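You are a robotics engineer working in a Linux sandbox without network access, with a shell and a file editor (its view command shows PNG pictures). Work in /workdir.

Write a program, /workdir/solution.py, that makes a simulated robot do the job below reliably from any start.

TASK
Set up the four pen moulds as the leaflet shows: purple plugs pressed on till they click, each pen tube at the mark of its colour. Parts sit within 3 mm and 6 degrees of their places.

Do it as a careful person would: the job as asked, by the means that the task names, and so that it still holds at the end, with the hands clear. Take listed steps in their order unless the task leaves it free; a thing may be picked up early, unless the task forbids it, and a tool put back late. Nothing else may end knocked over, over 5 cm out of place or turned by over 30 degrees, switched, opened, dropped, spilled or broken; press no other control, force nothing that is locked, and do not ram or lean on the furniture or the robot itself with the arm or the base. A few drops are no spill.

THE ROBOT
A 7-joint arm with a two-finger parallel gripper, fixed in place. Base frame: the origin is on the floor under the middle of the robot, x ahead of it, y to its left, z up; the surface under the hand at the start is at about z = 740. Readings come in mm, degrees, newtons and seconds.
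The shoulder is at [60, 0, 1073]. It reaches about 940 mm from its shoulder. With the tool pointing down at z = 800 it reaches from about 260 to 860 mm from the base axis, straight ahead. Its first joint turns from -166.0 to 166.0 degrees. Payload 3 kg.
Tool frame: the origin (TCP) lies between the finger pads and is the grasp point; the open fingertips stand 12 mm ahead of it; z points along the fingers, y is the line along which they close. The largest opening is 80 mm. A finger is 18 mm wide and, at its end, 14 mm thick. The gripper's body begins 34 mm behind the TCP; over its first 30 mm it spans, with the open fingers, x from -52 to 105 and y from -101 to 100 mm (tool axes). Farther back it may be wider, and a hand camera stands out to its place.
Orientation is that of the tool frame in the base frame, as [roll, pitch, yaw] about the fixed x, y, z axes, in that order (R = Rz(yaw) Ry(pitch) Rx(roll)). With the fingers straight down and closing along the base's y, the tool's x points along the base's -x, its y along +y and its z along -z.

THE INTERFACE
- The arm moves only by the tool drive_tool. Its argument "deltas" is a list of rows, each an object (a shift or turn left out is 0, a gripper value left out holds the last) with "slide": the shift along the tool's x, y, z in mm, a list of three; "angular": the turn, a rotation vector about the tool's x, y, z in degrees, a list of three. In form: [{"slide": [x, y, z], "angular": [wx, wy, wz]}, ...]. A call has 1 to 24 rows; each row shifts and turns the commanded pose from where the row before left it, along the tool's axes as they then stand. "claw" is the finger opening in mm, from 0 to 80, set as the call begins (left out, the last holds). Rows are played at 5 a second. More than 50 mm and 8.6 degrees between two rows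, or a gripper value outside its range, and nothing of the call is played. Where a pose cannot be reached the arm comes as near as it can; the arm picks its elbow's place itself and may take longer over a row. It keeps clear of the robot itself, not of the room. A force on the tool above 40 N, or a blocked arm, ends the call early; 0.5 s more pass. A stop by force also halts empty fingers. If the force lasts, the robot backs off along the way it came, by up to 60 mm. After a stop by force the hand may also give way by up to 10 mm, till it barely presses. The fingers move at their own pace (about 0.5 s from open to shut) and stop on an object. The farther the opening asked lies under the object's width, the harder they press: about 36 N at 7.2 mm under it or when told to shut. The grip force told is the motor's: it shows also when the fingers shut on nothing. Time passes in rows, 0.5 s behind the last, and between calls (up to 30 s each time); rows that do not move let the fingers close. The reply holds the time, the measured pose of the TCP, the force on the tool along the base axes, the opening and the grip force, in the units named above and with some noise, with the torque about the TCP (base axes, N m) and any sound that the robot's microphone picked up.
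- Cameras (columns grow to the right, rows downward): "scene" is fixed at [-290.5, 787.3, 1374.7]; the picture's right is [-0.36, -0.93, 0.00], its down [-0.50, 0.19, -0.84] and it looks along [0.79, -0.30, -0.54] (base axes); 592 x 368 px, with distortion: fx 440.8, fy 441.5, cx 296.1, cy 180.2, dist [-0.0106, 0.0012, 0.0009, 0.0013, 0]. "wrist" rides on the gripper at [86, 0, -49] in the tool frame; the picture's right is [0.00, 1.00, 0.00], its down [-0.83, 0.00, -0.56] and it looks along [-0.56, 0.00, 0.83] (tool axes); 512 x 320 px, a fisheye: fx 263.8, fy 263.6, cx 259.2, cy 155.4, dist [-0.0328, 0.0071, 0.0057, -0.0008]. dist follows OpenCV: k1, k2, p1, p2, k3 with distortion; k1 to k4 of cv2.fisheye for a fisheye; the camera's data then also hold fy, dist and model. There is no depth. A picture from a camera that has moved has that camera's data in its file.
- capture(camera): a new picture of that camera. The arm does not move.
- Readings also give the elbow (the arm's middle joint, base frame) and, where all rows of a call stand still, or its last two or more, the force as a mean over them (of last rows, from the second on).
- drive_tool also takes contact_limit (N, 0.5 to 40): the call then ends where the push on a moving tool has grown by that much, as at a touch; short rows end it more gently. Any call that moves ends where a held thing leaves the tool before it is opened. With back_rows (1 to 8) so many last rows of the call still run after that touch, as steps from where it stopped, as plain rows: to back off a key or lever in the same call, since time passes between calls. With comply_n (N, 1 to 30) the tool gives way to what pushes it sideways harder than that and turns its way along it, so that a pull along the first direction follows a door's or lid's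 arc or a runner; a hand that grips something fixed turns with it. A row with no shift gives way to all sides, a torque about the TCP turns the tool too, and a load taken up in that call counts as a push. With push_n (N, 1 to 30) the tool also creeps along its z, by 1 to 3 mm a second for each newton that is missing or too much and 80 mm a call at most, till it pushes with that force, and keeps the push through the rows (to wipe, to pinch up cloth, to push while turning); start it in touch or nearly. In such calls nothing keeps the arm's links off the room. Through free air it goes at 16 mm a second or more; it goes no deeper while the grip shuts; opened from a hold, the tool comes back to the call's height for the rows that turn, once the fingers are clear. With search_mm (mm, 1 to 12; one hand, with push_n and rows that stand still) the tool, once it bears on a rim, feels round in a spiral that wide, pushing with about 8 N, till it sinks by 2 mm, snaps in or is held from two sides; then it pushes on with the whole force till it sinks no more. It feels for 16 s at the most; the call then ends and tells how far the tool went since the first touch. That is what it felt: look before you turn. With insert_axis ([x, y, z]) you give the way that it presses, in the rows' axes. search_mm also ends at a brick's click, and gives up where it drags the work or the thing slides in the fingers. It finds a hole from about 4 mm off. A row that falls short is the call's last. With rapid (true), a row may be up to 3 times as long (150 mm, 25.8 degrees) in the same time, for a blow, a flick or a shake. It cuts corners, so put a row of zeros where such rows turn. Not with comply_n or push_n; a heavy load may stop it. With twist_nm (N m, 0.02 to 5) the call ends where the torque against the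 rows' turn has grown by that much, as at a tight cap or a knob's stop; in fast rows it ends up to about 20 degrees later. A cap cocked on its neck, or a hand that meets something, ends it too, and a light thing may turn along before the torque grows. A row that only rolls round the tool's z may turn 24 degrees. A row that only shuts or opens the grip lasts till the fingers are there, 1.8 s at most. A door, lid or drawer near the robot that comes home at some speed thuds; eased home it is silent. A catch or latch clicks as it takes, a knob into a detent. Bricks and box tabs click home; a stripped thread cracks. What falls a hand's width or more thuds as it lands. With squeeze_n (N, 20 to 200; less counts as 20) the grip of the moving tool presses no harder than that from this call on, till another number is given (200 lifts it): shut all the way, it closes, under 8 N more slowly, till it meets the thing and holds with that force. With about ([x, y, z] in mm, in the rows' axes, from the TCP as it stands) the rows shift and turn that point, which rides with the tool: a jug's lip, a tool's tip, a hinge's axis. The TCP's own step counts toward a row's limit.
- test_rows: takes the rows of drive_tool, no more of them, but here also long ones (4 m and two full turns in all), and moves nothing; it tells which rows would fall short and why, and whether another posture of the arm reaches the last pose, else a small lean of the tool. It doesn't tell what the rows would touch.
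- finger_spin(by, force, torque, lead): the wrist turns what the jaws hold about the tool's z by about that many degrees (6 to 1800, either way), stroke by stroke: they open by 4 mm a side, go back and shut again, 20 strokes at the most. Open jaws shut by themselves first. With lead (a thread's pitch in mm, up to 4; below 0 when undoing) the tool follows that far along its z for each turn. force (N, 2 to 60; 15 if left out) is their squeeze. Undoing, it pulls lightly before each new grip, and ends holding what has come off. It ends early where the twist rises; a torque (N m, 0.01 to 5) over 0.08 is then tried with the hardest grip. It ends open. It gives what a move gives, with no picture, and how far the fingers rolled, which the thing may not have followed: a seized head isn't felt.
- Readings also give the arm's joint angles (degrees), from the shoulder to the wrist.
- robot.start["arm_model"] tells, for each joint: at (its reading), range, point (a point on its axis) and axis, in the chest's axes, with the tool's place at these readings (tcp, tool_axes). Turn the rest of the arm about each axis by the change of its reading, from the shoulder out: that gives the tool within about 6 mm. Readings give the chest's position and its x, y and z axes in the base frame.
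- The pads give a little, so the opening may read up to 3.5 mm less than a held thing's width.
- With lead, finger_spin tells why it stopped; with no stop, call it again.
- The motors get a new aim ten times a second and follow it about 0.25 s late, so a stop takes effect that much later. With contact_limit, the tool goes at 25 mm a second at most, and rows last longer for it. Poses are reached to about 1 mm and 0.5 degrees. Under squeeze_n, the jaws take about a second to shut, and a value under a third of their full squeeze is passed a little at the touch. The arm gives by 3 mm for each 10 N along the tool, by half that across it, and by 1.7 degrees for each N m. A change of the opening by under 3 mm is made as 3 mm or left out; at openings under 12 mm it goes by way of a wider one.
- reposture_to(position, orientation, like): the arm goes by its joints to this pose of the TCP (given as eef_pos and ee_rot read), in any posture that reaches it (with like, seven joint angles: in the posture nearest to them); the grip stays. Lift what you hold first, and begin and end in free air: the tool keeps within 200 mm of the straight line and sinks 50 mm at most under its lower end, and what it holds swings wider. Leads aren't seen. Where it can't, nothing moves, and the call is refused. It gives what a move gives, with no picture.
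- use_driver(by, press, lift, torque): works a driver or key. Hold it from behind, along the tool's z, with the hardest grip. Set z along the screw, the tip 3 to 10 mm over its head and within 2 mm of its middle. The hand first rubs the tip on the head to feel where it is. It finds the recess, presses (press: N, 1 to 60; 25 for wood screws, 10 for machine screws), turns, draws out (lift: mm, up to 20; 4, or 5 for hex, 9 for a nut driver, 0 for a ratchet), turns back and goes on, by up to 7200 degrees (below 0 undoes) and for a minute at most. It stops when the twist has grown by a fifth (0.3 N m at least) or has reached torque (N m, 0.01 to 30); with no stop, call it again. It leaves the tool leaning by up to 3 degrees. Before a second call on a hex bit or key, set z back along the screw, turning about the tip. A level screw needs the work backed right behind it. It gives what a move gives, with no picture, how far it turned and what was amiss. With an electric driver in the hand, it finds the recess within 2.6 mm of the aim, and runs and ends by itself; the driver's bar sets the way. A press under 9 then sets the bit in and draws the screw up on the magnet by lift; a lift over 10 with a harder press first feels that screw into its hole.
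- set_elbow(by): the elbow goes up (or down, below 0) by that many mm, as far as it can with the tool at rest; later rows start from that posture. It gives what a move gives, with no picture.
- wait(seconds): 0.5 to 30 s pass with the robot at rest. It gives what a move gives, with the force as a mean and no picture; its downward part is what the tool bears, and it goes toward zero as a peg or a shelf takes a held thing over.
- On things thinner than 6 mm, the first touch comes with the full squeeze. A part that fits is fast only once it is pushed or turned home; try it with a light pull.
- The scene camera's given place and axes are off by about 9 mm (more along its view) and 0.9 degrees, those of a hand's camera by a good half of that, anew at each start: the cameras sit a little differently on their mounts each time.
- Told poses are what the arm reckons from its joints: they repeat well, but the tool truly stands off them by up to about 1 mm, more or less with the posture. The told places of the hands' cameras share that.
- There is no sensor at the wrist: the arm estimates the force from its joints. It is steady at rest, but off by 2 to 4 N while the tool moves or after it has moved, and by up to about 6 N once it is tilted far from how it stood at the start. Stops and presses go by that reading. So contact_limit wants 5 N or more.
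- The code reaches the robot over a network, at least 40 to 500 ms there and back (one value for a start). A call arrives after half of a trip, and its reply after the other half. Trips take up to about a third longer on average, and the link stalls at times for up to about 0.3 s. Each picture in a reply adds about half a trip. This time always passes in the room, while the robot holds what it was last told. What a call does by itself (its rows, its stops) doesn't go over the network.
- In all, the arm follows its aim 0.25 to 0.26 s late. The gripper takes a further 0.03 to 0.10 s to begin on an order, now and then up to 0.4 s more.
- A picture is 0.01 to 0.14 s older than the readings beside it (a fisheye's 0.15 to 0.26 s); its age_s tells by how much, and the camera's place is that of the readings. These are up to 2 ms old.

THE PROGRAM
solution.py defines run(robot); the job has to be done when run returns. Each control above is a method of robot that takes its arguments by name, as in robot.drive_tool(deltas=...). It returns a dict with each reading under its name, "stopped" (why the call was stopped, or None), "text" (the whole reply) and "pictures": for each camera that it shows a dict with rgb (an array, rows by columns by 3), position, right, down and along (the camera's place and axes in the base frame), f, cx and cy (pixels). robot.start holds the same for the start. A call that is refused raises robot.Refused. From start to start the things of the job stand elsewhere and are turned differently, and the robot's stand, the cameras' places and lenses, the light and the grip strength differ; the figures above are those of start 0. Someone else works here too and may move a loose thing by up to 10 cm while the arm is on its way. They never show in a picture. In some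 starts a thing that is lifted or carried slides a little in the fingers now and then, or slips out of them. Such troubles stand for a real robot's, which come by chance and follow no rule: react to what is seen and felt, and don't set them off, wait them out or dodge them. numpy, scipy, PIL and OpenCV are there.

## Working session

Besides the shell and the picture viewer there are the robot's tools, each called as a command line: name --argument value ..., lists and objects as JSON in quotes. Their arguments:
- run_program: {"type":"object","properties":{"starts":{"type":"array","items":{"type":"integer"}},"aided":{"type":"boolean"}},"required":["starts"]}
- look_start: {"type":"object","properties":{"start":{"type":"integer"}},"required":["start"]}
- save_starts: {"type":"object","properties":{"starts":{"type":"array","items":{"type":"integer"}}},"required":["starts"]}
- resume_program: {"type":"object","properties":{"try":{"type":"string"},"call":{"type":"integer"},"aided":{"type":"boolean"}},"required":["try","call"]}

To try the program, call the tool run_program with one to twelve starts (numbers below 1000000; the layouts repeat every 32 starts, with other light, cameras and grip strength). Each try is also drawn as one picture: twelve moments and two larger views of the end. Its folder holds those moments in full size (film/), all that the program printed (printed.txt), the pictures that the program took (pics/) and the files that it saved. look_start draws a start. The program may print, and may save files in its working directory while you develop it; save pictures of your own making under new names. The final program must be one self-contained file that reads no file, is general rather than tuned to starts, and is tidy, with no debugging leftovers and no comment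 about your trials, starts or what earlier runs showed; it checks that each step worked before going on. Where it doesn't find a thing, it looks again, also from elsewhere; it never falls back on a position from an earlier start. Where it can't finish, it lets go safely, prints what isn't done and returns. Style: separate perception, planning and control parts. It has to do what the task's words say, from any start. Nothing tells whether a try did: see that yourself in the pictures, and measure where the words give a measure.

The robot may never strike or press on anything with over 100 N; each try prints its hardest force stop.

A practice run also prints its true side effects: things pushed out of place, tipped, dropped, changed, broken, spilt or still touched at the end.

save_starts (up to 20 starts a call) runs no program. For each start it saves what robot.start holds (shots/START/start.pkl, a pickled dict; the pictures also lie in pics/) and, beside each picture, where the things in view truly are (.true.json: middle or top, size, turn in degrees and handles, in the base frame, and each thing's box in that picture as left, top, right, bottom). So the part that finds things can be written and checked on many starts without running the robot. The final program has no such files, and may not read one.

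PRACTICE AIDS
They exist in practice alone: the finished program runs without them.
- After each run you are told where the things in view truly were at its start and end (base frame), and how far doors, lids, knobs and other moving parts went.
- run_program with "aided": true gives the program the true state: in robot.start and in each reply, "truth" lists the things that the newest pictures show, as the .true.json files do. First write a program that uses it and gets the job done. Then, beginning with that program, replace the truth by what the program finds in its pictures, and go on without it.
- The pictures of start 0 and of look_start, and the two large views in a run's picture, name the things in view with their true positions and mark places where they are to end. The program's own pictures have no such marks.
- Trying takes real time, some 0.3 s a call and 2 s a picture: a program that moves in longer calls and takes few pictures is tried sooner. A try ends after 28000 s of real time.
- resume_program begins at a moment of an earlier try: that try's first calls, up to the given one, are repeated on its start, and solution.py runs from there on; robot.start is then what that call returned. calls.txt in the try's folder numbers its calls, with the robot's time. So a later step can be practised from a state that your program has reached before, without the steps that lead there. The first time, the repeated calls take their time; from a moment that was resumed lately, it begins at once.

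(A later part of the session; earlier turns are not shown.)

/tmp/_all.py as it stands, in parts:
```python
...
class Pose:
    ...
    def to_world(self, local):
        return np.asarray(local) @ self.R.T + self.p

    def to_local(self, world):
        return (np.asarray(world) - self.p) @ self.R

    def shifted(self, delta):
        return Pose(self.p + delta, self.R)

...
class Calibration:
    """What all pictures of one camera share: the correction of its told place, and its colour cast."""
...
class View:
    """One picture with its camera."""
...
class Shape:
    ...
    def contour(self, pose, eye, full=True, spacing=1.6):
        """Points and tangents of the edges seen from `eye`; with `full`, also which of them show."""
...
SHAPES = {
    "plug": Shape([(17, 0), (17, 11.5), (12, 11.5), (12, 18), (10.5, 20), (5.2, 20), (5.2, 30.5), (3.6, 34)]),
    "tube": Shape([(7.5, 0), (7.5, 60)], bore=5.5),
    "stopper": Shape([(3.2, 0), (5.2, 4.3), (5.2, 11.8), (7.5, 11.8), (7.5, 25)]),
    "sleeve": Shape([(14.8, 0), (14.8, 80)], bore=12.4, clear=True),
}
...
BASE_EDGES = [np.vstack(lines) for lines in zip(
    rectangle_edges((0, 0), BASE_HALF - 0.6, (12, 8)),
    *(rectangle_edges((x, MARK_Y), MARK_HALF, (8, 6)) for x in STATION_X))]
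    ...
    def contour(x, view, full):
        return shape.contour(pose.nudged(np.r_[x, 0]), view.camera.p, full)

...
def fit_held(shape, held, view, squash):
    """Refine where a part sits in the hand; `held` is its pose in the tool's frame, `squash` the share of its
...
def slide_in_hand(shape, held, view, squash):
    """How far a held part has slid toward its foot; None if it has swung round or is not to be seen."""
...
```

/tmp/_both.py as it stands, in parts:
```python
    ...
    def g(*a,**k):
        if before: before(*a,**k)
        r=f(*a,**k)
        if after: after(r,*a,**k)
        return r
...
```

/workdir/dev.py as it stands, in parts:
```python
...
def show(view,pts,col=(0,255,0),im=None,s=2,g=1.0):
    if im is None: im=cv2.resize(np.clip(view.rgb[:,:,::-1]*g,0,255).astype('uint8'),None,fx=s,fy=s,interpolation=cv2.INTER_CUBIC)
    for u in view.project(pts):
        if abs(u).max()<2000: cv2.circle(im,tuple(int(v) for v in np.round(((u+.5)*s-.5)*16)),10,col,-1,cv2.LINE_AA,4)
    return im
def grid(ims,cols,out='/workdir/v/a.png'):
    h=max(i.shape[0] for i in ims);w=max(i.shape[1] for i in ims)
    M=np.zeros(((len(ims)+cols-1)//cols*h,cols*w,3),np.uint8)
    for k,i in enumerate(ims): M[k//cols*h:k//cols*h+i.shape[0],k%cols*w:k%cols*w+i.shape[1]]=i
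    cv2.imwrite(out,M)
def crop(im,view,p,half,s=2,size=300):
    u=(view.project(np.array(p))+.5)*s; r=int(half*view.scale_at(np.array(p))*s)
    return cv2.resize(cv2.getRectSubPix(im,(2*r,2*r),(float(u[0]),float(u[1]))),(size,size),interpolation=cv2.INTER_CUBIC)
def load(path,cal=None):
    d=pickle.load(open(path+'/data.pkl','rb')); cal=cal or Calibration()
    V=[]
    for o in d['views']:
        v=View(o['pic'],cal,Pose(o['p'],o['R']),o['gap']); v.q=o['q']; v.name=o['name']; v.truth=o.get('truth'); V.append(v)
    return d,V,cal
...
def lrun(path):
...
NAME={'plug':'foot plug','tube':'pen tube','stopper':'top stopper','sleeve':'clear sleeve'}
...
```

```bash
cd /workdir && cat t36.py t44.py; cat > t54.py <<'EOF'
from dev import *
ims=[]
d,view,scene=lrun('runs/024_start36')
for i in (77,78,79):
    v=view(i); g=view(77).grip; S=SHAPES[g.kind]; w=v.tool@g.held
    pts,_,seen=S.contour(w,v.camera.p)
    im=show(v,pts[:0]); ims.append(crop(im,v,w.p,40,size=400))
    im=show(v,pts[seen]); pose,fit=fit_held(S,g.held,v,1.0); print(i,fit.support,fit.count,fit.x)
    for s in np.arange(3,16,3):
        o,f=fit_held(S,g.held.shifted(-s*g.held.axis),v,1.0); print('  ',s,round(f.support,2),f.count,f.x)
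    ims.append(crop(im,v,w.p,40,size=400))
grid(ims[::2]+ims[1::2],3)
d,view,scene=lrun('runs/024_start33'); ims=[]
for i in (121,130):
    v=view(i); sc=scene(i); ims.append(show(v,sc.base.to_world(BASE_EDGES[0]),s=1.5))
grid(ims,2,'v/b.png')
EOF
python3 t54.py
```

```text
from dev import *
d,view,scene=lrun('runs/'+sys.argv[1])
ims=[]
for i in map(int,sys.argv[2:]):
    v=view(i); sc=scene(min(i+1,len(d['views'])-1))
    im=show(v,np.zeros((0,3)),s=1.5)
    for p in sc.loose():
        if v.camera.to_local(p.pose.p)[2]>0: im=show(v,p.shape.contour(p.pose,v.camera.p)[0][::4],im=im,s=1.5)
    cv2.putText(im,str(i),(8,24),0,.8,(0,255,255),2); ims.append(im)
grid(ims,2)
# overlay of held part / target part, cropped
from dev import *
d,view,scene=lrun('runs/'+sys.argv[1])
ims=[]
for i in map(int,sys.argv[2:]):
    v=view(i); sc=scene(min(i+1,len(d['views'])-1))
    im=show(v,np.zeros((0,3)),s=3,g=1.2)
    if v.grip: im=show(v,SHAPES[v.grip.kind].contour(v.tool@v.grip.held,v.camera.p)[0][::3],im=im,s=3); c=(v.tool@v.grip.held).p
    else:
        p=min(sc.loose(),key=lambda p:np.linalg.norm(p.pose.p-v.tool.p)); im=show(v,p.shape.contour(p.pose,v.camera.p)[0][::3],im=im,s=3); c=p.pose.p
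    im=crop(im,v,c,45,3,420)
    cv2.putText(im,str(i),(8,24),0,.8,(0,255,255),2); ims.append(im)
grid(ims,3)
77 0.9175463914871216 29 [ 0.36  0.31 -0.73 -1.85 -0.14]
   3 0.92 29 [ 0.76  0.31  1.85 -1.36 -0.09]
   6 0.14 33 [-0.76  0.01 -0.96  0.76  0.07]
   9 0.34 36 [-0.59  0.08 -1.27  0.3   0.03]
   12 0.36 45 [ 0.04  0.13 -1.8  -2.56 -0.21]
   15 0.4 45 [ 0.6   0.12  0.41 -2.3  -0.19]
78 0.5486313700675964 27 [-0.    0.12 -0.55 -0.79 -0.01]
   3 0.55 27 [ 0.48  0.13  1.97 -0.4   0.  ]
   6 0.33 32 [-0.31  0.08 -0.01  0.57 -0.02]
   9 0.63 37 [-1.47  0.15 -2.6   0.16  0.38]
   12 0.67 46 [-0.6   0.17 -1.62 -1.99  0.26]
   15 0.68 45 [-0.18  0.19  0.79 -1.81  0.38]
79 0.9364506006240845 25 [ 0.37  0.15 -0.67 -1.41 -0.06]
   3 0.9 25 [ 0.77  0.17  1.92 -0.92 -0.03]
   6 0.31 30 [-0.36 -0.09 -0.22  0.71  0.22]
   9 0.32 33 [ 0.1  -0.01  0.07  0.35  0.04]
   12 0.22 41 [ 0.67  0.02 -0.09 -1.57 -0.22]
   15 0.38 44 [ 0.33  0.02  0.26 -0.45 -0.28]
```

View /workdir/v/a.png

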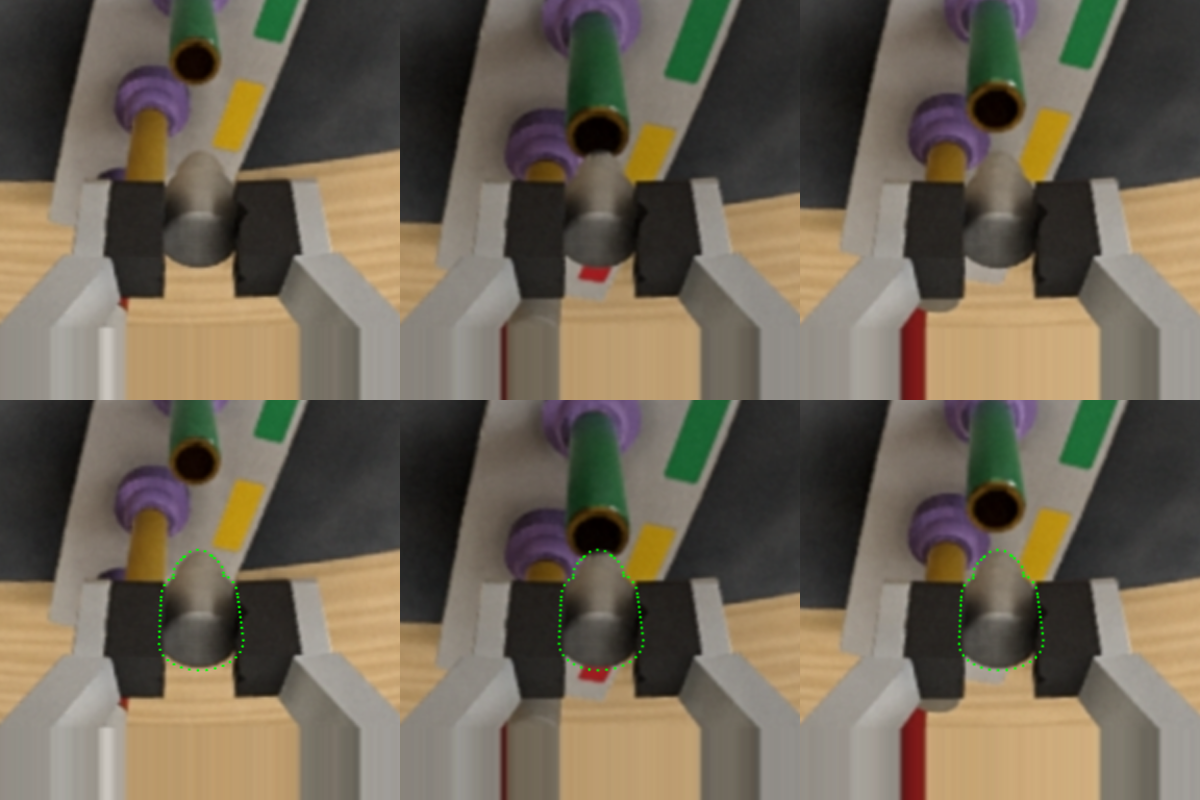

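View /workdir/v/b.png

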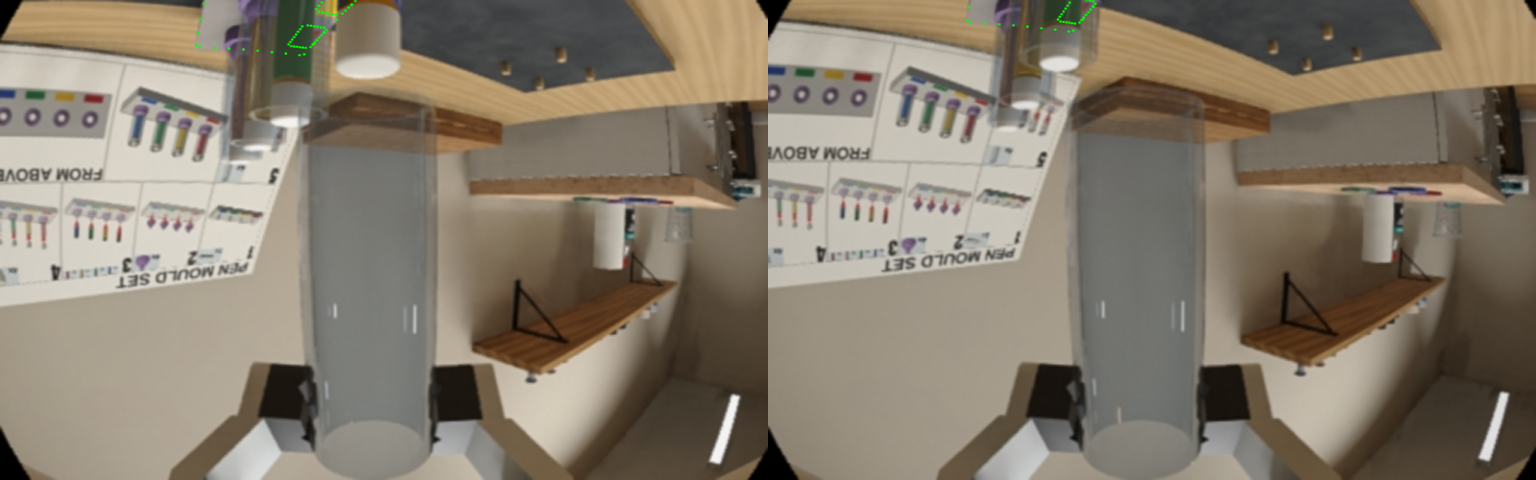

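```bash
cd /workdir && ls -d runs/*/ | tr '\n' ' ' | cut -c1-3000; du -sh runs; df -h /workdir | tail -1; cat runs/0{16,17,18,19,20,21,22,23,24}*/log.txt 2>/dev/null | grep -c "held v"; grep -h "held v" runs/0{16,17,18,19,20,21,22,23,24}*/log.txt 2>/dev/null| wc -l; grep "SLID\|SWUNG\|OFF" runs/0{18,19,20,21,22,23,24}*/log.txt | cut -c6-150
```

```text
runs/002_start1/ runs/004_start1/ runs/005_start25/ runs/006_start9/ runs/007_start10/ runs/007_start25/ runs/007_start8/ runs/008_start1/ runs/008_start13/ runs/008_start16/ runs/008_start19/ runs/008_start2/ runs/008_start20/ runs/008_start27/ runs/008_start30/ runs/008_start31/ runs/008_start7/ runs/009_start25/ runs/010_start25/ runs/011_start30/ runs/012_start25/ runs/013_start19/ runs/013_start30/ runs/013_start8/ runs/014_start19/ runs/015_start19/ runs/016_start0/ runs/016_start19/ runs/016_start3/ runs/016_start30/ runs/016_start6/ runs/016_start7/ runs/017_start6/ runs/018_start11/ runs/018_start3/ runs/018_start4/ runs/018_start5/ runs/018_start6/ runs/018_start7/ runs/019_start7/ runs/020_start1/ runs/020_start10/ runs/020_start12/ runs/020_start13/ runs/020_start14/ runs/020_start15/ runs/020_start16/ runs/020_start17/ runs/020_start18/ runs/020_start2/ runs/020_start20/ runs/020_start9/ runs/021_start13/ runs/022_start10/ runs/023_start10/ runs/023_start13/ runs/023_start21/ runs/023_start22/ runs/023_start23/ runs/023_start24/ runs/023_start26/ runs/023_start27/ runs/023_start28/ runs/023_start29/ runs/023_start31/ runs/024_start29/ runs/024_start32/ runs/024_start33/ runs/024_start34/ runs/024_start35/ runs/024_start36/ runs/024_start37/ runs/024_start38/ runs/024_start39/ runs/024_start40/ runs/024_start41/ runs/024_start44/ 
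5.9G	runs
/dev/vda        252G  7.3G   74G   9% /
1535
1535
018_start3/log.txt:  161 c103    held v26 SLID 4.4 gap 22.5 plug true [-1.  -1.2  4.5] tilt 4/4 OFF
018_start3/log.txt:  513 c332    held v72 0.0 gap 12.9 stopper true [-1.6 -0.3  3.1] tilt 5/4 OFF
018_start3/log.txt:  517 c335    held v73 0.0 gap 12.9 stopper true [-1.9 -0.2  2.7] tilt 5/4 OFF
018_start3/log.txt:  818 c509    held v115 SLID 2.6 gap 12.7 stopper true [-1.4 -0.5  2.4] tilt 5/4 
018_start4/log.txt:  567 c333    held v73 SWUNG gap 12.9 stopper true [-0.6  1.2 -0.3] tilt 2/0 
018_start6/log.txt:  282 c168    held v36 SLID 4.2 gap 14.4 plug true [ 1.3 -0.1  3.9] tilt 0/0 OFF
018_start6/log.txt:  722 c426    held v92 SLID 2.6 gap 12.9 stopper true [ 2.3 -0.3  1. ] tilt 1/1 
020_start10/log.txt:  372 c245    held v54 SLID 14.9 gap 14.5 tube true [-0.5  0.9 16. ] tilt 1/0 OFF
020_start10/log.txt:  895 c542    held v120 SLID 3.6 gap 12.4 stopper true [-0.6  0.4  1.4] tilt 2/0 
020_start12/log.txt:  600 c330    held v72 SWUNG gap 12.6 stopper true [-0.2  0.9 -0.5] tilt 1/0 
020_start12/log.txt:  697 c381    held v82 SWUNG gap 12.9 stopper true [ 1.  -0.4  0.6] tilt 1/0 
020_start12/log.txt:  700 c384    held v83 SWUNG gap 12.9 stopper true [0.6 0.1 0.7] tilt 1/0 
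020_start14/log.txt:  607 c386    held v80 0.0 gap 13.0 stopper true [-1.8 -0.4 -2.4] tilt 2/0 OFF
020_start9/log.txt:  162 c103    held v27 SLID 3.6 gap 22.4 plug true [-0.5 -0.1  4.5] tilt 1/0 OFF
020_start9/log.txt:  576 c380    held v79 0.0 gap 12.6 stopper true [-0.5  0.2  3.5] tilt 1/0 OFF
023_start10/log.txt:  904 c544    held v122 SLID 3.1 gap 12.4 stopper true [0.3 0.  0.6] tilt 1/0 
023_start22/log.txt:  700 c338    held v75 0.0 gap 14.6 tube true [3.5 0.9 0.5] tilt 179/0 OFF
023_start22/log.txt:  703 c341    held v76 0.0 gap 14.6 tube true [3.4 0.9 0.6] tilt 179/0 OFF
023_start23/log.txt:  460 c247    held v54 0.0 gap 14.2 tube true [ 2.7 -0.2  1.7] tilt 179/1 OFF
023_start23/log.txt:  466 c250    held v55 0.0 gap 14.2 tube true [2.7 0.3 1.5] tilt 179/1 OFF
023_start23/log.txt:  468 c253    held v56 SLID 2.7 gap 14.2 tube true [3.  0.2 1.2] tilt 179/1 OFF
023_start23/log.txt:  762 c422    held v87 SWUNG gap 13.0 stopper true [-1.1  0.3  0.3] tilt 1/1 
023_start28/log.txt:  219 c134    held v31 SLID 2.8 gap 22.5 plug
023_start28/log.txt:  786 c465    held v107 0.0 gap 12.8 stopper true [-0.5 -0.3  0.5] tilt 5/0 OFF
023_start29/log.txt:  824 c411    held v88 SWUNG gap 12.9 stopper true [ 0.  -0.4  0.3] tilt 5/4 
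023_start29/log.txt:  828 c414    held v89 SWUNG gap 12.9 stopper true [ 0.2 -0.6 -0.2] tilt 4/4 
023_start29/log.txt:  955 c468    held v100 SLID -2.8 gap 10.6 stopper true [-1.4 -0.3  5. ] tilt 4/4 OFF
023_start29/log.txt:  960 c471    held v101 0.0 gap 10.6 stopper true [-4.  -0.9  4.5] tilt 4/4 OFF
024_start36/log.txt:  665 c363    held v78 SLID 12.9 gap 12.8 stopper true [-1.3  0.8 -0.7] tilt 2/0 
024_start36/log.txt:  668 c366    held v79 SLID 10.2 gap 12.5 stopper true [  1.8   0.7 -12.9] tilt 2/0 OFF
024_start36/log.txt:  671 c369    held v80 SLID 11.3 gap 12.5 stopper true [  4.3   0.6 -22.5] tilt 2/0 OFF
024_start36/log.txt:  674 c372    held v81 SLID 9.6 gap 12.5 stopper true [  8.    1.3 -33.4] tilt 2/0 OFF
024_start36/log.txt: 1021 c546    held v119 0.0 gap 28.2 sleeve true [-1.9  0.9 -2.2] tilt 179/0 OFFgrep: runs/021*/log.txt: No such file or directory
grep: runs/022*/log.txt: No such file or directory
```

```bash
cd /workdir && cat > t55.py <<'EOF'
# dataset of held views: supports for slide hypotheses relative to the grip as first taken
import os; os.environ['OMP_NUM_THREADS']='1'; os.environ['OPENBLAS_NUM_THREADS']='1'
from dev import *
cv2.setNumThreads(1)
out=[]
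for r in sorted(glob.glob('runs/01[68]_*')+glob.glob('runs/02[034]_*')):
    try: d,view,scene=lrun(r)
    except Exception as e: continue
    first=None
    for i,o in enumerate(d['views']):
        if not o['grip']: first=None; continue
        if o['name']!='watch_hold': continue
        v=view(i)
        if first is None: first=v.grip
        g=first; S=SHAPES[g.kind]; w=v.tool@g.held
        T=[t for t in o['truth'] or [] if t['name']==NAME[g.kind]]
        if not T: continue
        t=min(T,key=lambda t:np.linalg.norm(t['centre']-w.p)); e=v.tool.to_local(np.array(t['centre'],float))-g.held.p
        if np.linalg.norm(e)>40: continue
        out.append(dict(r=r,i=i,kind=g.kind,held=(g.held.p,g.held.R),width=g.width,e=e,true=-e@g.held.axis,pic=o['pic'],p=o['p'],R=o['R'],gap=o['gap'],cal=d['cal']))
pickle.dump(out,open('/tmp/held.pkl','wb')); print(len(out))
EOF
python3 t55.py && cat > t56.py <<'EOF'
import os; os.environ['OMP_NUM_THREADS']='1'; os.environ['OPENBLAS_NUM_THREADS']='1'
from dev import *
cv2.setNumThreads(1)
D=pickle.load(open('/tmp/held.pkl','rb'))
for o in D:
    v=View(o['pic'],Calibration(*o['cal']),Pose(o['p'],o['R']),o['gap']); S=SHAPES[o['kind']]; h=Pose(*o['held'])
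    q=o['gap']/o['width'] if o['gap']<.8*o['width'] else 1
    p,f=fit_held(S,h,v,q)
    if f.support<0.6 or abs(o['true'])>3.5:
        L=[fit_held(S,h.shifted(-s*h.axis),v,q) for s in range(0,int(.7*S.half+6),3)]
        print(o['r'][5:],o['i'],o['kind'],'true %.1f'%o['true'],'->',slide_in_hand(S,h,v,q),' '.join('%d:%.2f'%(-(p.p-h.p)@h.axis,f.support) for p,f in L),f.count)
EOF
python3 t56.py | cut -c1-190
```

```text
1241
018_start11 104 sleeve true 0.4 -> 0.0 -1:0.55 -1:0.43 7:0.40 10:0.43 12:0.47 16:0.35 17:0.36 21:0.37 24:0.33 28:0.36 28:0.31 30:0.26 286
018_start11 113 sleeve true 0.0 -> 0.0 0:0.57 2:0.34 5:0.38 9:0.34 11:0.43 14:0.64 17:0.48 18:0.32 24:0.27 26:0.26 29:0.28 31:0.32 267
018_start11 114 sleeve true 0.0 -> 0.0 0:0.49 2:0.37 5:0.30 9:0.44 13:0.42 13:0.40 17:0.18 21:0.23 23:0.29 27:0.27 30:0.30 31:0.32 269
018_start11 120 sleeve true 0.1 -> 0.0 0:0.60 1:0.56 5:0.34 10:0.42 11:0.46 12:0.42 20:0.36 20:0.37 24:0.35 27:0.39 30:0.36 33:0.36 317
018_start3 26 plug true 4.5 -> 4.428077566198523 3:0.66 4:0.97 4:0.97 4:0.97 12:0.34 13:0.32 88
018_start3 27 plug true 4.4 -> 4.2737841796028935 1:0.64 4:0.83 4:0.83 7:0.41 11:0.44 14:0.41 87
018_start4 73 stopper true -0.3 -> 0.0 -1:0.49 0:0.54 8:0.37 9:0.32 11:0.32 28
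018_start4 83 stopper true 0.6 -> 0.0 1:0.56 1:0.64 7:0.22 9:0.12 12:0.30 26
018_start4 97 sleeve true 0.7 -> 0.0 0:0.54 -1:0.40 8:0.45 8:0.45 14:0.41 16:0.40 17:0.35 19:0.34 25:0.33 29:0.34 26:0.35 28:0.34 308
018_start4 106 sleeve true 0.8 -> 0.0 0:0.55 1:0.51 6:0.46 8:0.47 11:0.41 16:0.48 16:0.48 22:0.45 24:0.46 27:0.48 30:0.47 33:0.46 341
018_start4 107 sleeve true 0.6 -> 0.0 0:0.56 0:0.59 7:0.44 9:0.42 10:0.45 15:0.42 17:0.37 20:0.43 24:0.38 27:0.43 30:0.45 33:0.39 330
018_start5 91 sleeve true 0.4 -> 0.0 0:0.57 2:0.45 8:0.46 9:0.41 10:0.41 16:0.40 19:0.39 21:0.39 23:0.37 25:0.36 31:0.34 35:0.39 257
018_start5 95 sleeve true -0.1 -> 0.0 0:0.60 2:0.59 6:0.54 6:0.49 10:0.41 17:0.40 17:0.42 21:0.44 24:0.38 27:0.40 31:0.39 32:0.41 259
018_start5 105 sleeve true -0.1 -> 0.0 0:0.48 2:0.49 6:0.45 7:0.42 10:0.38 13:0.37 17:0.34 20:0.40 25:0.35 26:0.38 30:0.34 32:0.43 246
018_start5 106 sleeve true 0.4 -> 0.0 0:0.57 2:0.47 5:0.45 8:0.51 11:0.39 16:0.36 18:0.36 22:0.38 23:0.40 26:0.33 31:0.34 32:0.38 240
018_start6 36 plug true 3.9 -> 4.192986025523799 4:0.92 4:0.92 4:0.92 4:0.92 8:0.46 13:0.38 85
018_start6 37 plug true 4.1 -> 4.060386473213266 3:0.94 4:0.94 4:0.94 4:0.94 11:0.45 15:0.39 86
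018_start6 108 sleeve true 0.7 -> 0.0 0:0.59 1:0.55 3:0.47 9:0.32 13:0.42 16:0.44 19:0.43 21:0.37 23:0.38 24:0.38 27:0.35 34:0.39 302
018_start6 113 sleeve true 0.6 -> 0.0 1:0.55 3:0.53 7:0.48 8:0.51 13:0.45 12:0.43 15:0.44 22:0.43 24:0.44 25:0.43 27:0.44 32:0.38 312
018_start6 117 sleeve true 0.5 -> 0.0 0:0.56 5:0.52 7:0.47 9:0.41 12:0.37 13:0.36 19:0.37 21:0.34 21:0.35 27:0.40 29:0.41 32:0.39 309
018_start6 118 sleeve true 0.7 -> 0.0 0:0.57 5:0.45 4:0.42 9:0.39 15:0.39 15:0.42 14:0.39 21:0.42 21:0.36 27:0.38 29:0.43 34:0.35 311
018_start7 94 stopper true -0.3 -> 0.0 0:0.53 0:0.52 3:0.39 9:0.28 12:0.38 26
018_start7 132 sleeve true -0.0 -> 0.0 0:0.57 2:0.43 8:0.43 9:0.46 9:0.39 12:0.43 16:0.47 19:0.46 23:0.37 26:0.43 31:0.40 31:0.39 307
018_start7 137 sleeve true 0.1 -> 0.0 0:0.59 0:0.65 7:0.25 9:0.30 11:0.29 14:0.31 19:0.38 21:0.34 25:0.25 26:0.26 31:0.28 32:0.32 304
018_start7 138 sleeve true -0.2 -> 0.0 0:0.57 0:0.61 7:0.31 10:0.32 12:0.39 14:0.32 18:0.33 22:0.30 26:0.34 28:0.33 31:0.33 32:0.34 304
018_start7 147 sleeve true 0.1 -> 0.0 0:0.53 1:0.51 6:0.33 9:0.30 12:0.32 15:0.36 17:0.33 21:0.35 25:0.35 27:0.33 30:0.37 32:0.35 325
018_start7 148 sleeve true -0.2 -> 0.0 1:0.50 2:0.44 5:0.33 9:0.37 11:0.35 15:0.39 17:0.35 22:0.39 24:0.39 26:0.42 31:0.39 31:0.38 326
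020_start1 95 sleeve true -0.1 -> 0.0 0:0.58 3:0.58 5:0.56 8:0.42 9:0.40 14:0.40 15:0.40 18:0.41 26:0.43 27:0.49 30:0.48 33:0.40 264
020_start10 54 tube true 16.0 -> 14.915233471392929 0:0.58 1:0.54 6:0.62 11:0.71 11:0.71 16:0.87 16:0.87 18:0.84 23:0.59 91
020_start10 55 tube true 15.9 -> 15.158626611514523 0:0.58 4:0.65 6:0.80 11:0.79 11:0.79 17:0.94 17:0.95 18:0.83 23:0.69 95
020_start10 121 stopper true 1.5 -> 3.034480669415332 1:0.40 3:0.89 4:0.89 5:0.70 13:0.25 25
020_start10 133 sleeve true -0.3 -> 0.0 0:0.56 0:0.56 1:0.45 7:0.49 10:0.47 12:0.44 16:0.38 18:0.39 24:0.43 24:0.42 29:0.39 33:0.43 323
020_start10 134 sleeve true -0.7 -> 0.0 0:0.46 6:0.49 1:0.41 8:0.43 10:0.35 15:0.41 16:0.40 21:0.37 27:0.37 28:0.41 30:0.38 31:0.37 341
020_start10 138 sleeve true -0.2 -> 0.0 0:0.55 1:0.55 7:0.42 9:0.45 11:0.41 14:0.41 18:0.38 19:0.38 23:0.38 26:0.34 31:0.34 34:0.43 325
020_start10 139 sleeve true -0.1 -> 0.0 0:0.56 1:0.63 8:0.39 8:0.41 11:0.41 15:0.39 17:0.40 21:0.40 22:0.37 29:0.40 30:0.40 34:0.45 328
020_start10 148 sleeve true -0.3 -> 0.0 0:0.57 3:0.37 4:0.38 8:0.39 11:0.41 15:0.49 18:0.44 21:0.40 24:0.45 27:0.48 30:0.49 33:0.46 326
020_start10 149 sleeve true -0.6 -> 0.0 0:0.49 0:0.50 5:0.40 8:0.43 13:0.45 15:0.42 17:0.42 22:0.37 25:0.44 27:0.49 30:0.47 33:0.46 330
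020_start12 72 stopper true -0.5 -> 0.0 0:0.49 0:0.48 7:0.37 7:0.35 12:0.29 27
020_start12 115 sleeve true 0.4 -> 0.0 1:0.58 1:0.58 6:0.42 7:0.38 12:0.43 14:0.39 18:0.40 21:0.44 23:0.32 26:0.39 29:0.37 32:0.38 300
020_start13 137 sleeve true -0.0 -> 0.0 0:0.50 0:0.40 5:0.29 10:0.33 10:0.41 16:0.38 16:0.37 18:0.31 23:0.29 27:0.41 31:0.33 31:0.38 305
020_start13 138 sleeve true -0.1 -> 0.0 -1:0.57 4:0.46 4:0.49 9:0.45 9:0.41 13:0.37 15:0.38 22:0.35 24:0.37 23:0.37 31:0.33 33:0.35 306
020_start13 142 sleeve true 0.5 -> 0.0 -1:0.53 4:0.51 8:0.50 8:0.50 12:0.44 13:0.48 19:0.46 19:0.46 25:0.43 25:0.37 29:0.41 33:0.43 301
020_start13 143 sleeve true 0.3 -> 0.0 0:0.58 2:0.52 3:0.38 13:0.39 12:0.42 14:0.44 20:0.42 22:0.49 25:0.41 25:0.39 28:0.37 30:0.37 304
020_start14 94 sleeve true -1.7 -> 0.0 2:0.56 5:0.50 7:0.51 8:0.42 12:0.42 15:0.42 13:0.45 22:0.36 24:0.41 25:0.40 29:0.43 32:0.38 300
020_start14 95 sleeve true -1.6 -> 0.0 0:0.58 3:0.55 8:0.49 9:0.42 9:0.40 14:0.43 20:0.39 21:0.42 24:0.41 29:0.39 31:0.37 30:0.40 301
020_start14 116 sleeve true -0.7 -> 0.0 0:0.57 1:0.52 6:0.46 9:0.40 12:0.42 15:0.38 18:0.39 20:0.34 24:0.37 26:0.36 29:0.36 32:0.39 329
020_start14 117 sleeve true -1.1 -> 0.0 1:0.50 1:0.53 6:0.42 7:0.36 12:0.41 14:0.39 18:0.39 21:0.40 23:0.36 27:0.33 30:0.36 33:0.35 317
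020_start15 121 sleeve true 0.1 -> 0.0 1:0.55 3:0.50 4:0.48 9:0.45 12:0.46 15:0.48 16:0.43 21:0.39 25:0.45 28:0.43 32:0.46 32:0.43 261
020_start15 122 sleeve true 0.3 -> 0.0 0:0.57 3:0.44 8:0.42 7:0.40 10:0.42 16:0.35 19:0.42 20:0.47 25:0.45 27:0.37 29:0.33 31:0.35 254
020_start16 104 sleeve true -0.0 -> 0.0 0:0.57 1:0.49 4:0.45 8:0.37 12:0.46 12:0.45 21:0.42 18:0.42 26:0.41 27:0.38 29:0.45 33:0.44 306
020_start17 101 sleeve true 0.1 -> 0.0 0:0.58 2:0.41 6:0.47 7:0.44 8:0.35 16:0.40 17:0.43 24:0.40 25:0.41 26:0.32 25:0.32 33:0.36 231
020_start18 90 sleeve true 0.8 -> 0.0 1:0.58 4:0.55 3:0.48 8:0.54 11:0.44 16:0.46 17:0.42 19:0.36 20:0.36 26:0.41 29:0.38 30:0.40 309
020_start18 105 sleeve true 0.2 -> 0.0 0:0.54 4:0.54 4:0.55 7:0.49 12:0.46 16:0.42 18:0.44 20:0.41 20:0.42 25:0.39 32:0.37 32:0.40 321
020_start18 106 sleeve true 0.4 -> 0.0 0:0.58 4:0.59 4:0.51 10:0.40 11:0.47 16:0.44 17:0.46 23:0.39 22:0.39 27:0.43 28:0.41 29:0.41 320
020_start20 94 sleeve true -0.3 -> 0.0 -1:0.55 1:0.48 8:0.42 9:0.42 9:0.35 16:0.35 18:0.34 18:0.34 22:0.31 26:0.34 29:0.35 30:0.31 289
020_start20 99 sleeve true -0.3 -> 0.0 -1:0.58 3:0.56 3:0.45 10:0.47 13:0.48 15:0.44 15:0.41 23:0.42 25:0.44 26:0.37 30:0.43 30:0.40 311
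020_start20 100 sleeve true -0.5 -> 0.0 -1:0.52 4:0.54 7:0.52 10:0.45 10:0.43 11:0.42 19:0.44 20:0.39 24:0.40 24:0.40 31:0.35 33:0.35 312
020_start9 27 plug true 4.6 -> 3.63613309773928 4:0.96 4:0.96 4:0.96 7:0.40 12:0.50 13:0.45 86
020_start9 28 plug true 4.2 -> 3.5972593025486304 4:0.98 4:0.98 4:0.98 4:0.97 12:0.52 13:0.51 86
020_start9 74 stopper true 2.1 -> 0.0 -1:0.26 2:0.93 2:0.79 10:0.46 12:0.48 23
020_start9 108 sleeve true 1.1 -> 0.0 -1:0.60 5:0.50 6:0.55 8:0.47 9:0.48 12:0.48 21:0.54 23:0.56 22:0.55 24:0.50 28:0.47 31:0.49 315
020_start9 109 sleeve true 1.0 -> 0.0 -1:0.60 1:0.51 5:0.52 11:0.47 14:0.56 15:0.49 18:0.53 21:0.46 24:0.48 26:0.44 29:0.46 34:0.46 321
023_start10 137 sleeve true -0.4 -> 0.0 -1:0.48 4:0.48 0:0.43 8:0.39 11:0.34 13:0.41 18:0.40 17:0.41 23:0.40 28:0.38 30:0.38 34:0.39 336
023_start10 138 sleeve true -0.6 -> 0.0 0:0.51 0:0.50 6:0.43 7:0.41 10:0.39 11:0.40 17:0.42 23:0.38 26:0.33 27:0.34 26:0.32 33:0.35 326
023_start10 147 sleeve true -0.3 -> 0.0 0:0.59 2:0.61 8:0.47 10:0.47 10:0.46 13:0.43 18:0.41 21:0.38 23:0.42 26:0.39 32:0.43 34:0.54 340
023_start10 152 sleeve true -0.9 -> 0.0 0:0.59 0:0.60 5:0.44 8:0.43 11:0.41 15:0.42 18:0.41 20:0.42 25:0.48 25:0.47 31:0.49 33:0.52 336
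023_start10 153 sleeve true -0.8 -> 0.0 0:0.54 3:0.46 4:0.42 8:0.38 13:0.43 14:0.46 17:0.44 20:0.43 24:0.46 27:0.43 29:0.45 33:0.52 330
023_start13 129 sleeve true 0.3 -> 0.0 0:0.57 1:0.51 8:0.46 8:0.48 11:0.49 15:0.48 13:0.48 25:0.39 26:0.39 24:0.44 29:0.42 31:0.41 306
023_start13 130 sleeve true 0.8 -> 0.0 -1:0.58 2:0.56 5:0.51 6:0.50 12:0.40 15:0.42 16:0.43 22:0.43 22:0.42 24:0.38 28:0.34 32:0.36 303
023_start13 134 sleeve true -0.2 -> 0.0 0:0.56 2:0.50 2:0.41 11:0.35 12:0.48 13:0.42 17:0.43 16:0.33 22:0.31 27:0.32 31:0.34 31:0.34 302
023_start13 135 sleeve true 0.0 -> 0.0 -1:0.52 4:0.46 4:0.53 11:0.43 11:0.43 9:0.38 18:0.38 23:0.41 24:0.32 24:0.31 28:0.38 32:0.29 296
023_start13 139 sleeve true 0.6 -> 0.0 -1:0.51 3:0.52 8:0.52 7:0.43 12:0.45 13:0.43 19:0.43 20:0.45 22:0.39 24:0.41 29:0.39 33:0.39 306
023_start13 140 sleeve true 0.9 -> 0.0 0:0.60 1:0.51 6:0.43 13:0.43 12:0.46 14:0.45 19:0.38 21:0.43 26:0.38 25:0.40 29:0.36 33:0.35 310
023_start22 116 sleeve true -0.6 -> 0.0 0:0.52 1:0.40 3:0.39 9:0.34 13:0.38 14:0.34 18:0.34 22:0.36 24:0.34 28:0.35 32:0.36 31:0.31 262
023_start22 126 sleeve true -1.5 -> 0.0 -1:0.58 3:0.53 6:0.49 8:0.41 12:0.43 16:0.48 16:0.45 20:0.40 25:0.41 25:0.40 29:0.42 33:0.43 320
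023_start22 130 sleeve true -0.4 -> 0.0 0:0.58 1:0.55 7:0.39 9:0.39 11:0.35 14:0.35 18:0.32 22:0.33 25:0.40 27:0.43 30:0.47 33:0.38 294
023_start22 131 sleeve true -1.0 -> 0.0 0:0.58 0:0.48 7:0.39 8:0.39 10:0.31 15:0.35 17:0.36 21:0.40 24:0.43 26:0.45 29:0.34 31:0.43 292
023_start22 137 sleeve true -0.1 -> 0.0 0:0.59 1:0.45 7:0.34 8:0.39 12:0.37 14:0.38 17:0.39 21:0.33 25:0.39 27:0.55 29:0.41 33:0.46 298
023_start22 138 sleeve true -0.9 -> 0.0 0:0.59 0:0.58 7:0.35 8:0.43 13:0.37 15:0.38 17:0.35 21:0.41 25:0.53 26:0.51 30:0.47 32:0.38 289
023_start23 87 stopper true 0.3 -> 0.0 0:0.50 0:0.50 9:0.28 9:0.30 11:0.39 28
023_start24 101 sleeve true 1.2 -> 0.0 0:0.60 4:0.45 6:0.45 8:0.35 12:0.42 13:0.44 18:0.46 21:0.39 23:0.42 27:0.42 29:0.43 31:0.43 273
023_start26 145 sleeve true -0.4 -> 0.0 0:0.59 2:0.46 6:0.45 7:0.46 11:0.44 14:0.42 21:0.41 21:0.44 21:0.41 26:0.34 29:0.37 32:0.39 305
023_start27 139 sleeve true -0.8 -> 0.0 -1:0.56 0:0.55 6:0.39 8:0.43 11:0.43 13:0.38 16:0.34 24:0.43 25:0.41 26:0.49 29:0.48 32:0.49 328
023_start28 122 sleeve true -0.5 -> 0.0 -1:0.54 2:0.53 5:0.56 7:0.50 10:0.48 15:0.49 16:0.55 18:0.50 22:0.47 23:0.50 27:0.47 30:0.47 297
023_start29 88 stopper true 0.1 -> 0.0 0:0.43 3:0.24 6:0.46 8:0.44 12:0.37 16
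023_start29 89 stopper true -0.2 -> 0.0 0:0.43 1:0.43 3:0.55 6:0.59 13:0.31 16
023_start31 107 sleeve true 0.1 -> 0.0 0:0.59 0:0.51 5:0.42 9:0.43 11:0.47 16:0.39 17:0.41 21:0.42 24:0.42 26:0.47 29:0.44 33:0.46 297
023_start31 108 sleeve true 0.2 -> 0.0 0:0.59 0:0.41 5:0.41 9:0.44 11:0.37 13:0.43 18:0.38 21:0.39 23:0.39 26:0.34 29:0.40 33:0.42 297
024_start29 110 sleeve true -0.5 -> 0.0 0:0.53 1:0.46 5:0.34 10:0.36 12:0.35 14:0.35 18:0.31 21:0.34 23:0.35 26:0.31 31:0.37 32:0.37 327
024_start29 111 sleeve true 0.0 -> 0.0 0:0.52 2:0.45 6:0.35 8:0.32 11:0.42 13:0.33 18:0.36 22:0.39 23:0.40 26:0.34 31:0.36 33:0.30 335
024_start32 113 sleeve true -0.4 -> 0.0 -1:0.56 2:0.47 6:0.55 9:0.47 12:0.45 12:0.45 19:0.38 24:0.49 25:0.47 24:0.44 31:0.41 32:0.42 299
024_start32 117 sleeve true -0.9 -> 0.0 -1:0.51 5:0.51 8:0.51 8:0.43 10:0.41 11:0.43 20:0.44 21:0.39 23:0.42 26:0.36 30:0.37 32:0.41 278
024_start32 118 sleeve true -1.1 -> 0.0 0:0.59 5:0.53 6:0.47 7:0.47 12:0.42 17:0.43 16:0.44 20:0.38 24:0.41 28:0.43 27:0.40 30:0.37 296
024_start32 122 sleeve true -0.4 -> 0.0 0:0.54 4:0.53 6:0.50 6:0.45 14:0.47 12:0.47 15:0.42 21:0.50 24:0.49 26:0.45 28:0.41 34:0.41 322
024_start32 123 sleeve true -0.2 -> 0.0 0:0.49 3:0.47 3:0.40 11:0.45 12:0.47 13:0.45 20:0.46 22:0.44 26:0.40 27:0.39 31:0.41 34:0.42 303
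024_start33 121 sleeve true 2.3 -> 0.0 0:0.51 2:0.51 7:0.39 8:0.45 12:0.39 15:0.39 17:0.44 21:0.36 23:0.39 27:0.40 29:0.40 33:0.44 300
024_start33 126 sleeve true 1.5 -> 0.0 0:0.52 2:0.53 6:0.38 8:0.41 12:0.39 14:0.41 17:0.40 20:0.34 22:0.39 27:0.36 28:0.38 33:0.37 295
024_start33 140 sleeve true 1.2 -> 0.0 0:0.54 3:0.58 4:0.41 7:0.41 12:0.39 14:0.37 18:0.36 20:0.35 23:0.32 27:0.31 30:0.35 32:0.34 270
024_start34 111 sleeve true -0.1 -> 0.0 0:0.57 3:0.41 5:0.26 9:0.38 11:0.33 15:0.37 19:0.38 21:0.30 23:0.31 26:0.36 29:0.38 32:0.39 330
024_start34 112 sleeve true 0.6 -> 0.0 0:0.53 0:0.40 7:0.39 7:0.34 11:0.36 15:0.31 18:0.37 21:0.26 24:0.38 27:0.38 30:0.33 35:0.48 330
024_start35 104 sleeve true 0.5 -> 0.0 -1:0.60 2:0.44 3:0.42 4:0.33 14:0.39 13:0.36 17:0.37 22:0.34 24:0.37 26:0.35 27:0.37 31:0.32 296
024_start36 78 stopper true -0.3 -> 12.86605030670046 0:0.55 1:0.55 6:0.33 11:0.63 13:0.67 27
024_start36 109 sleeve true -0.3 -> 0.0 0:0.59 2:0.40 7:0.45 6:0.39 12:0.42 17:0.37 18:0.47 22:0.41 23:0.44 26:0.37 27:0.33 33:0.35 260
024_start36 118 sleeve true -2.8 -> 0.0 0:0.58 0:0.51 4:0.40 8:0.38 11:0.38 13:0.39 18:0.38 20:0.39 24:0.35 28:0.38 30:0.35 33:0.35 291
024_start37 93 sleeve true -0.3 -> 0.0 -1:0.55 4:0.56 5:0.52 8:0.51 14:0.45 15:0.45 17:0.41 22:0.41 26:0.38 28:0.42 29:0.39 30:0.39 310
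024_start37 112 sleeve true 0.2 -> 0.0 0:0.55 2:0.39 3:0.40 9:0.34 12:0.39 15:0.36 18:0.38 21:0.40 25:0.39 27:0.35 31:0.38 34:0.33 278
024_start37 113 sleeve true 0.1 -> 0.0 0:0.59 3:0.44 7:0.34 7:0.40 12:0.38 15:0.36 19:0.42 22:0.43 25:0.40 27:0.34 30:0.31 34:0.38 279
024_start38 36 plug true 0.6 -> 0.0 0:0.58 1:0.58 5:0.39 5:0.39 9:0.33 15:0.23 79
024_start38 78 stopper true -0.8 -> 0.0 0:0.59 0:0.59 8:0.20 10:0.32 12:0.38 25
024_start38 103 sleeve true 0.9 -> 0.0 -1:0.55 0:0.54 5:0.46 9:0.40 12:0.41 14:0.39 16:0.41 22:0.39 23:0.39 28:0.40 28:0.40 34:0.33 326
024_start38 108 sleeve true 0.2 -> 0.0 0:0.55 3:0.54 3:0.44 7:0.42 12:0.33 14:0.41 20:0.36 22:0.34 24:0.38 24:0.38 27:0.36 30:0.36 305
024_start38 112 sleeve true 0.9 -> 0.0 0:0.54 0:0.58 4:0.43 8:0.44 11:0.46 15:0.42 19:0.43 19:0.43 19:0.38 28:0.35 31:0.35 32:0.37 299
024_start38 113 sleeve true 0.7 -> 0.0 0:0.56 3:0.57 4:0.51 9:0.41 13:0.45 14:0.41 15:0.38 23:0.40 24:0.38 26:0.39 28:0.42 29:0.38 312
024_start38 117 sleeve true 0.8 -> 0.0 0:0.47 2:0.50 5:0.44 10:0.34 9:0.38 13:0.39 20:0.35 21:0.34 21:0.36 24:0.31 29:0.34 30:0.33 302
024_start38 118 sleeve true 0.5 -> 0.0 0:0.55 3:0.53 5:0.41 5:0.40 13:0.35 14:0.35 18:0.41 17:0.39 22:0.36 24:0.33 28:0.38 36:0.33 313
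024_start39 118 sleeve true -0.2 -> 0.0 0:0.51 3:0.53 6:0.54 9:0.52 14:0.44 14:0.45 16:0.42 17:0.46 25:0.40 27:0.43 27:0.40 33:0.47 319
024_start39 119 sleeve true -0.3 -> 0.0 2:0.52 3:0.58 4:0.45 12:0.42 11:0.46 12:0.46 18:0.41 21:0.45 23:0.47 27:0.42 29:0.43 32:0.37 311
024_start41 109 sleeve true 1.3 -> 0.0 0:0.59 1:0.60 4:0.48 10:0.47 12:0.44 14:0.45 18:0.42 21:0.41 24:0.43 26:0.44 28:0.48 33:0.42 307
024_start41 115 sleeve true 0.4 -> 0.0 0:0.60 2:0.46 3:0.42 10:0.48 14:0.46 14:0.41 16:0.40 20:0.49 24:0.39 27:0.44 30:0.38 34:0.45 304
024_start44 105 sleeve true -0.7 -> 0.0 -1:0.57 0:0.58 7:0.37 10:0.34 9:0.35 11:0.30 18:0.40 20:0.39 22:0.39 23:0.43 29:0.42 34:0.35 304
024_start44 116 sleeve true -0.1 -> 0.0 0:0.50 1:0.51 6:0.46 7:0.41 11:0.43 15:0.35 20:0.37 22:0.43 24:0.33 27:0.32 30:0.29 34:0.34 282
024_start44 120 sleeve true -0.2 -> 0.0 0:0.59 0:0.49 5:0.39 9:0.34 12:0.38 15:0.34 18:0.33 19:0.40 25:0.32 26:0.34 30:0.31 33:0.34 329
024_start44 121 sleeve true -0.6 -> 0.0 0:0.55 0:0.55 6:0.37 8:0.34 11:0.34 14:0.33 19:0.31 21:0.35 24:0.33 26:0.28 30:0.33 32:0.34 329
```

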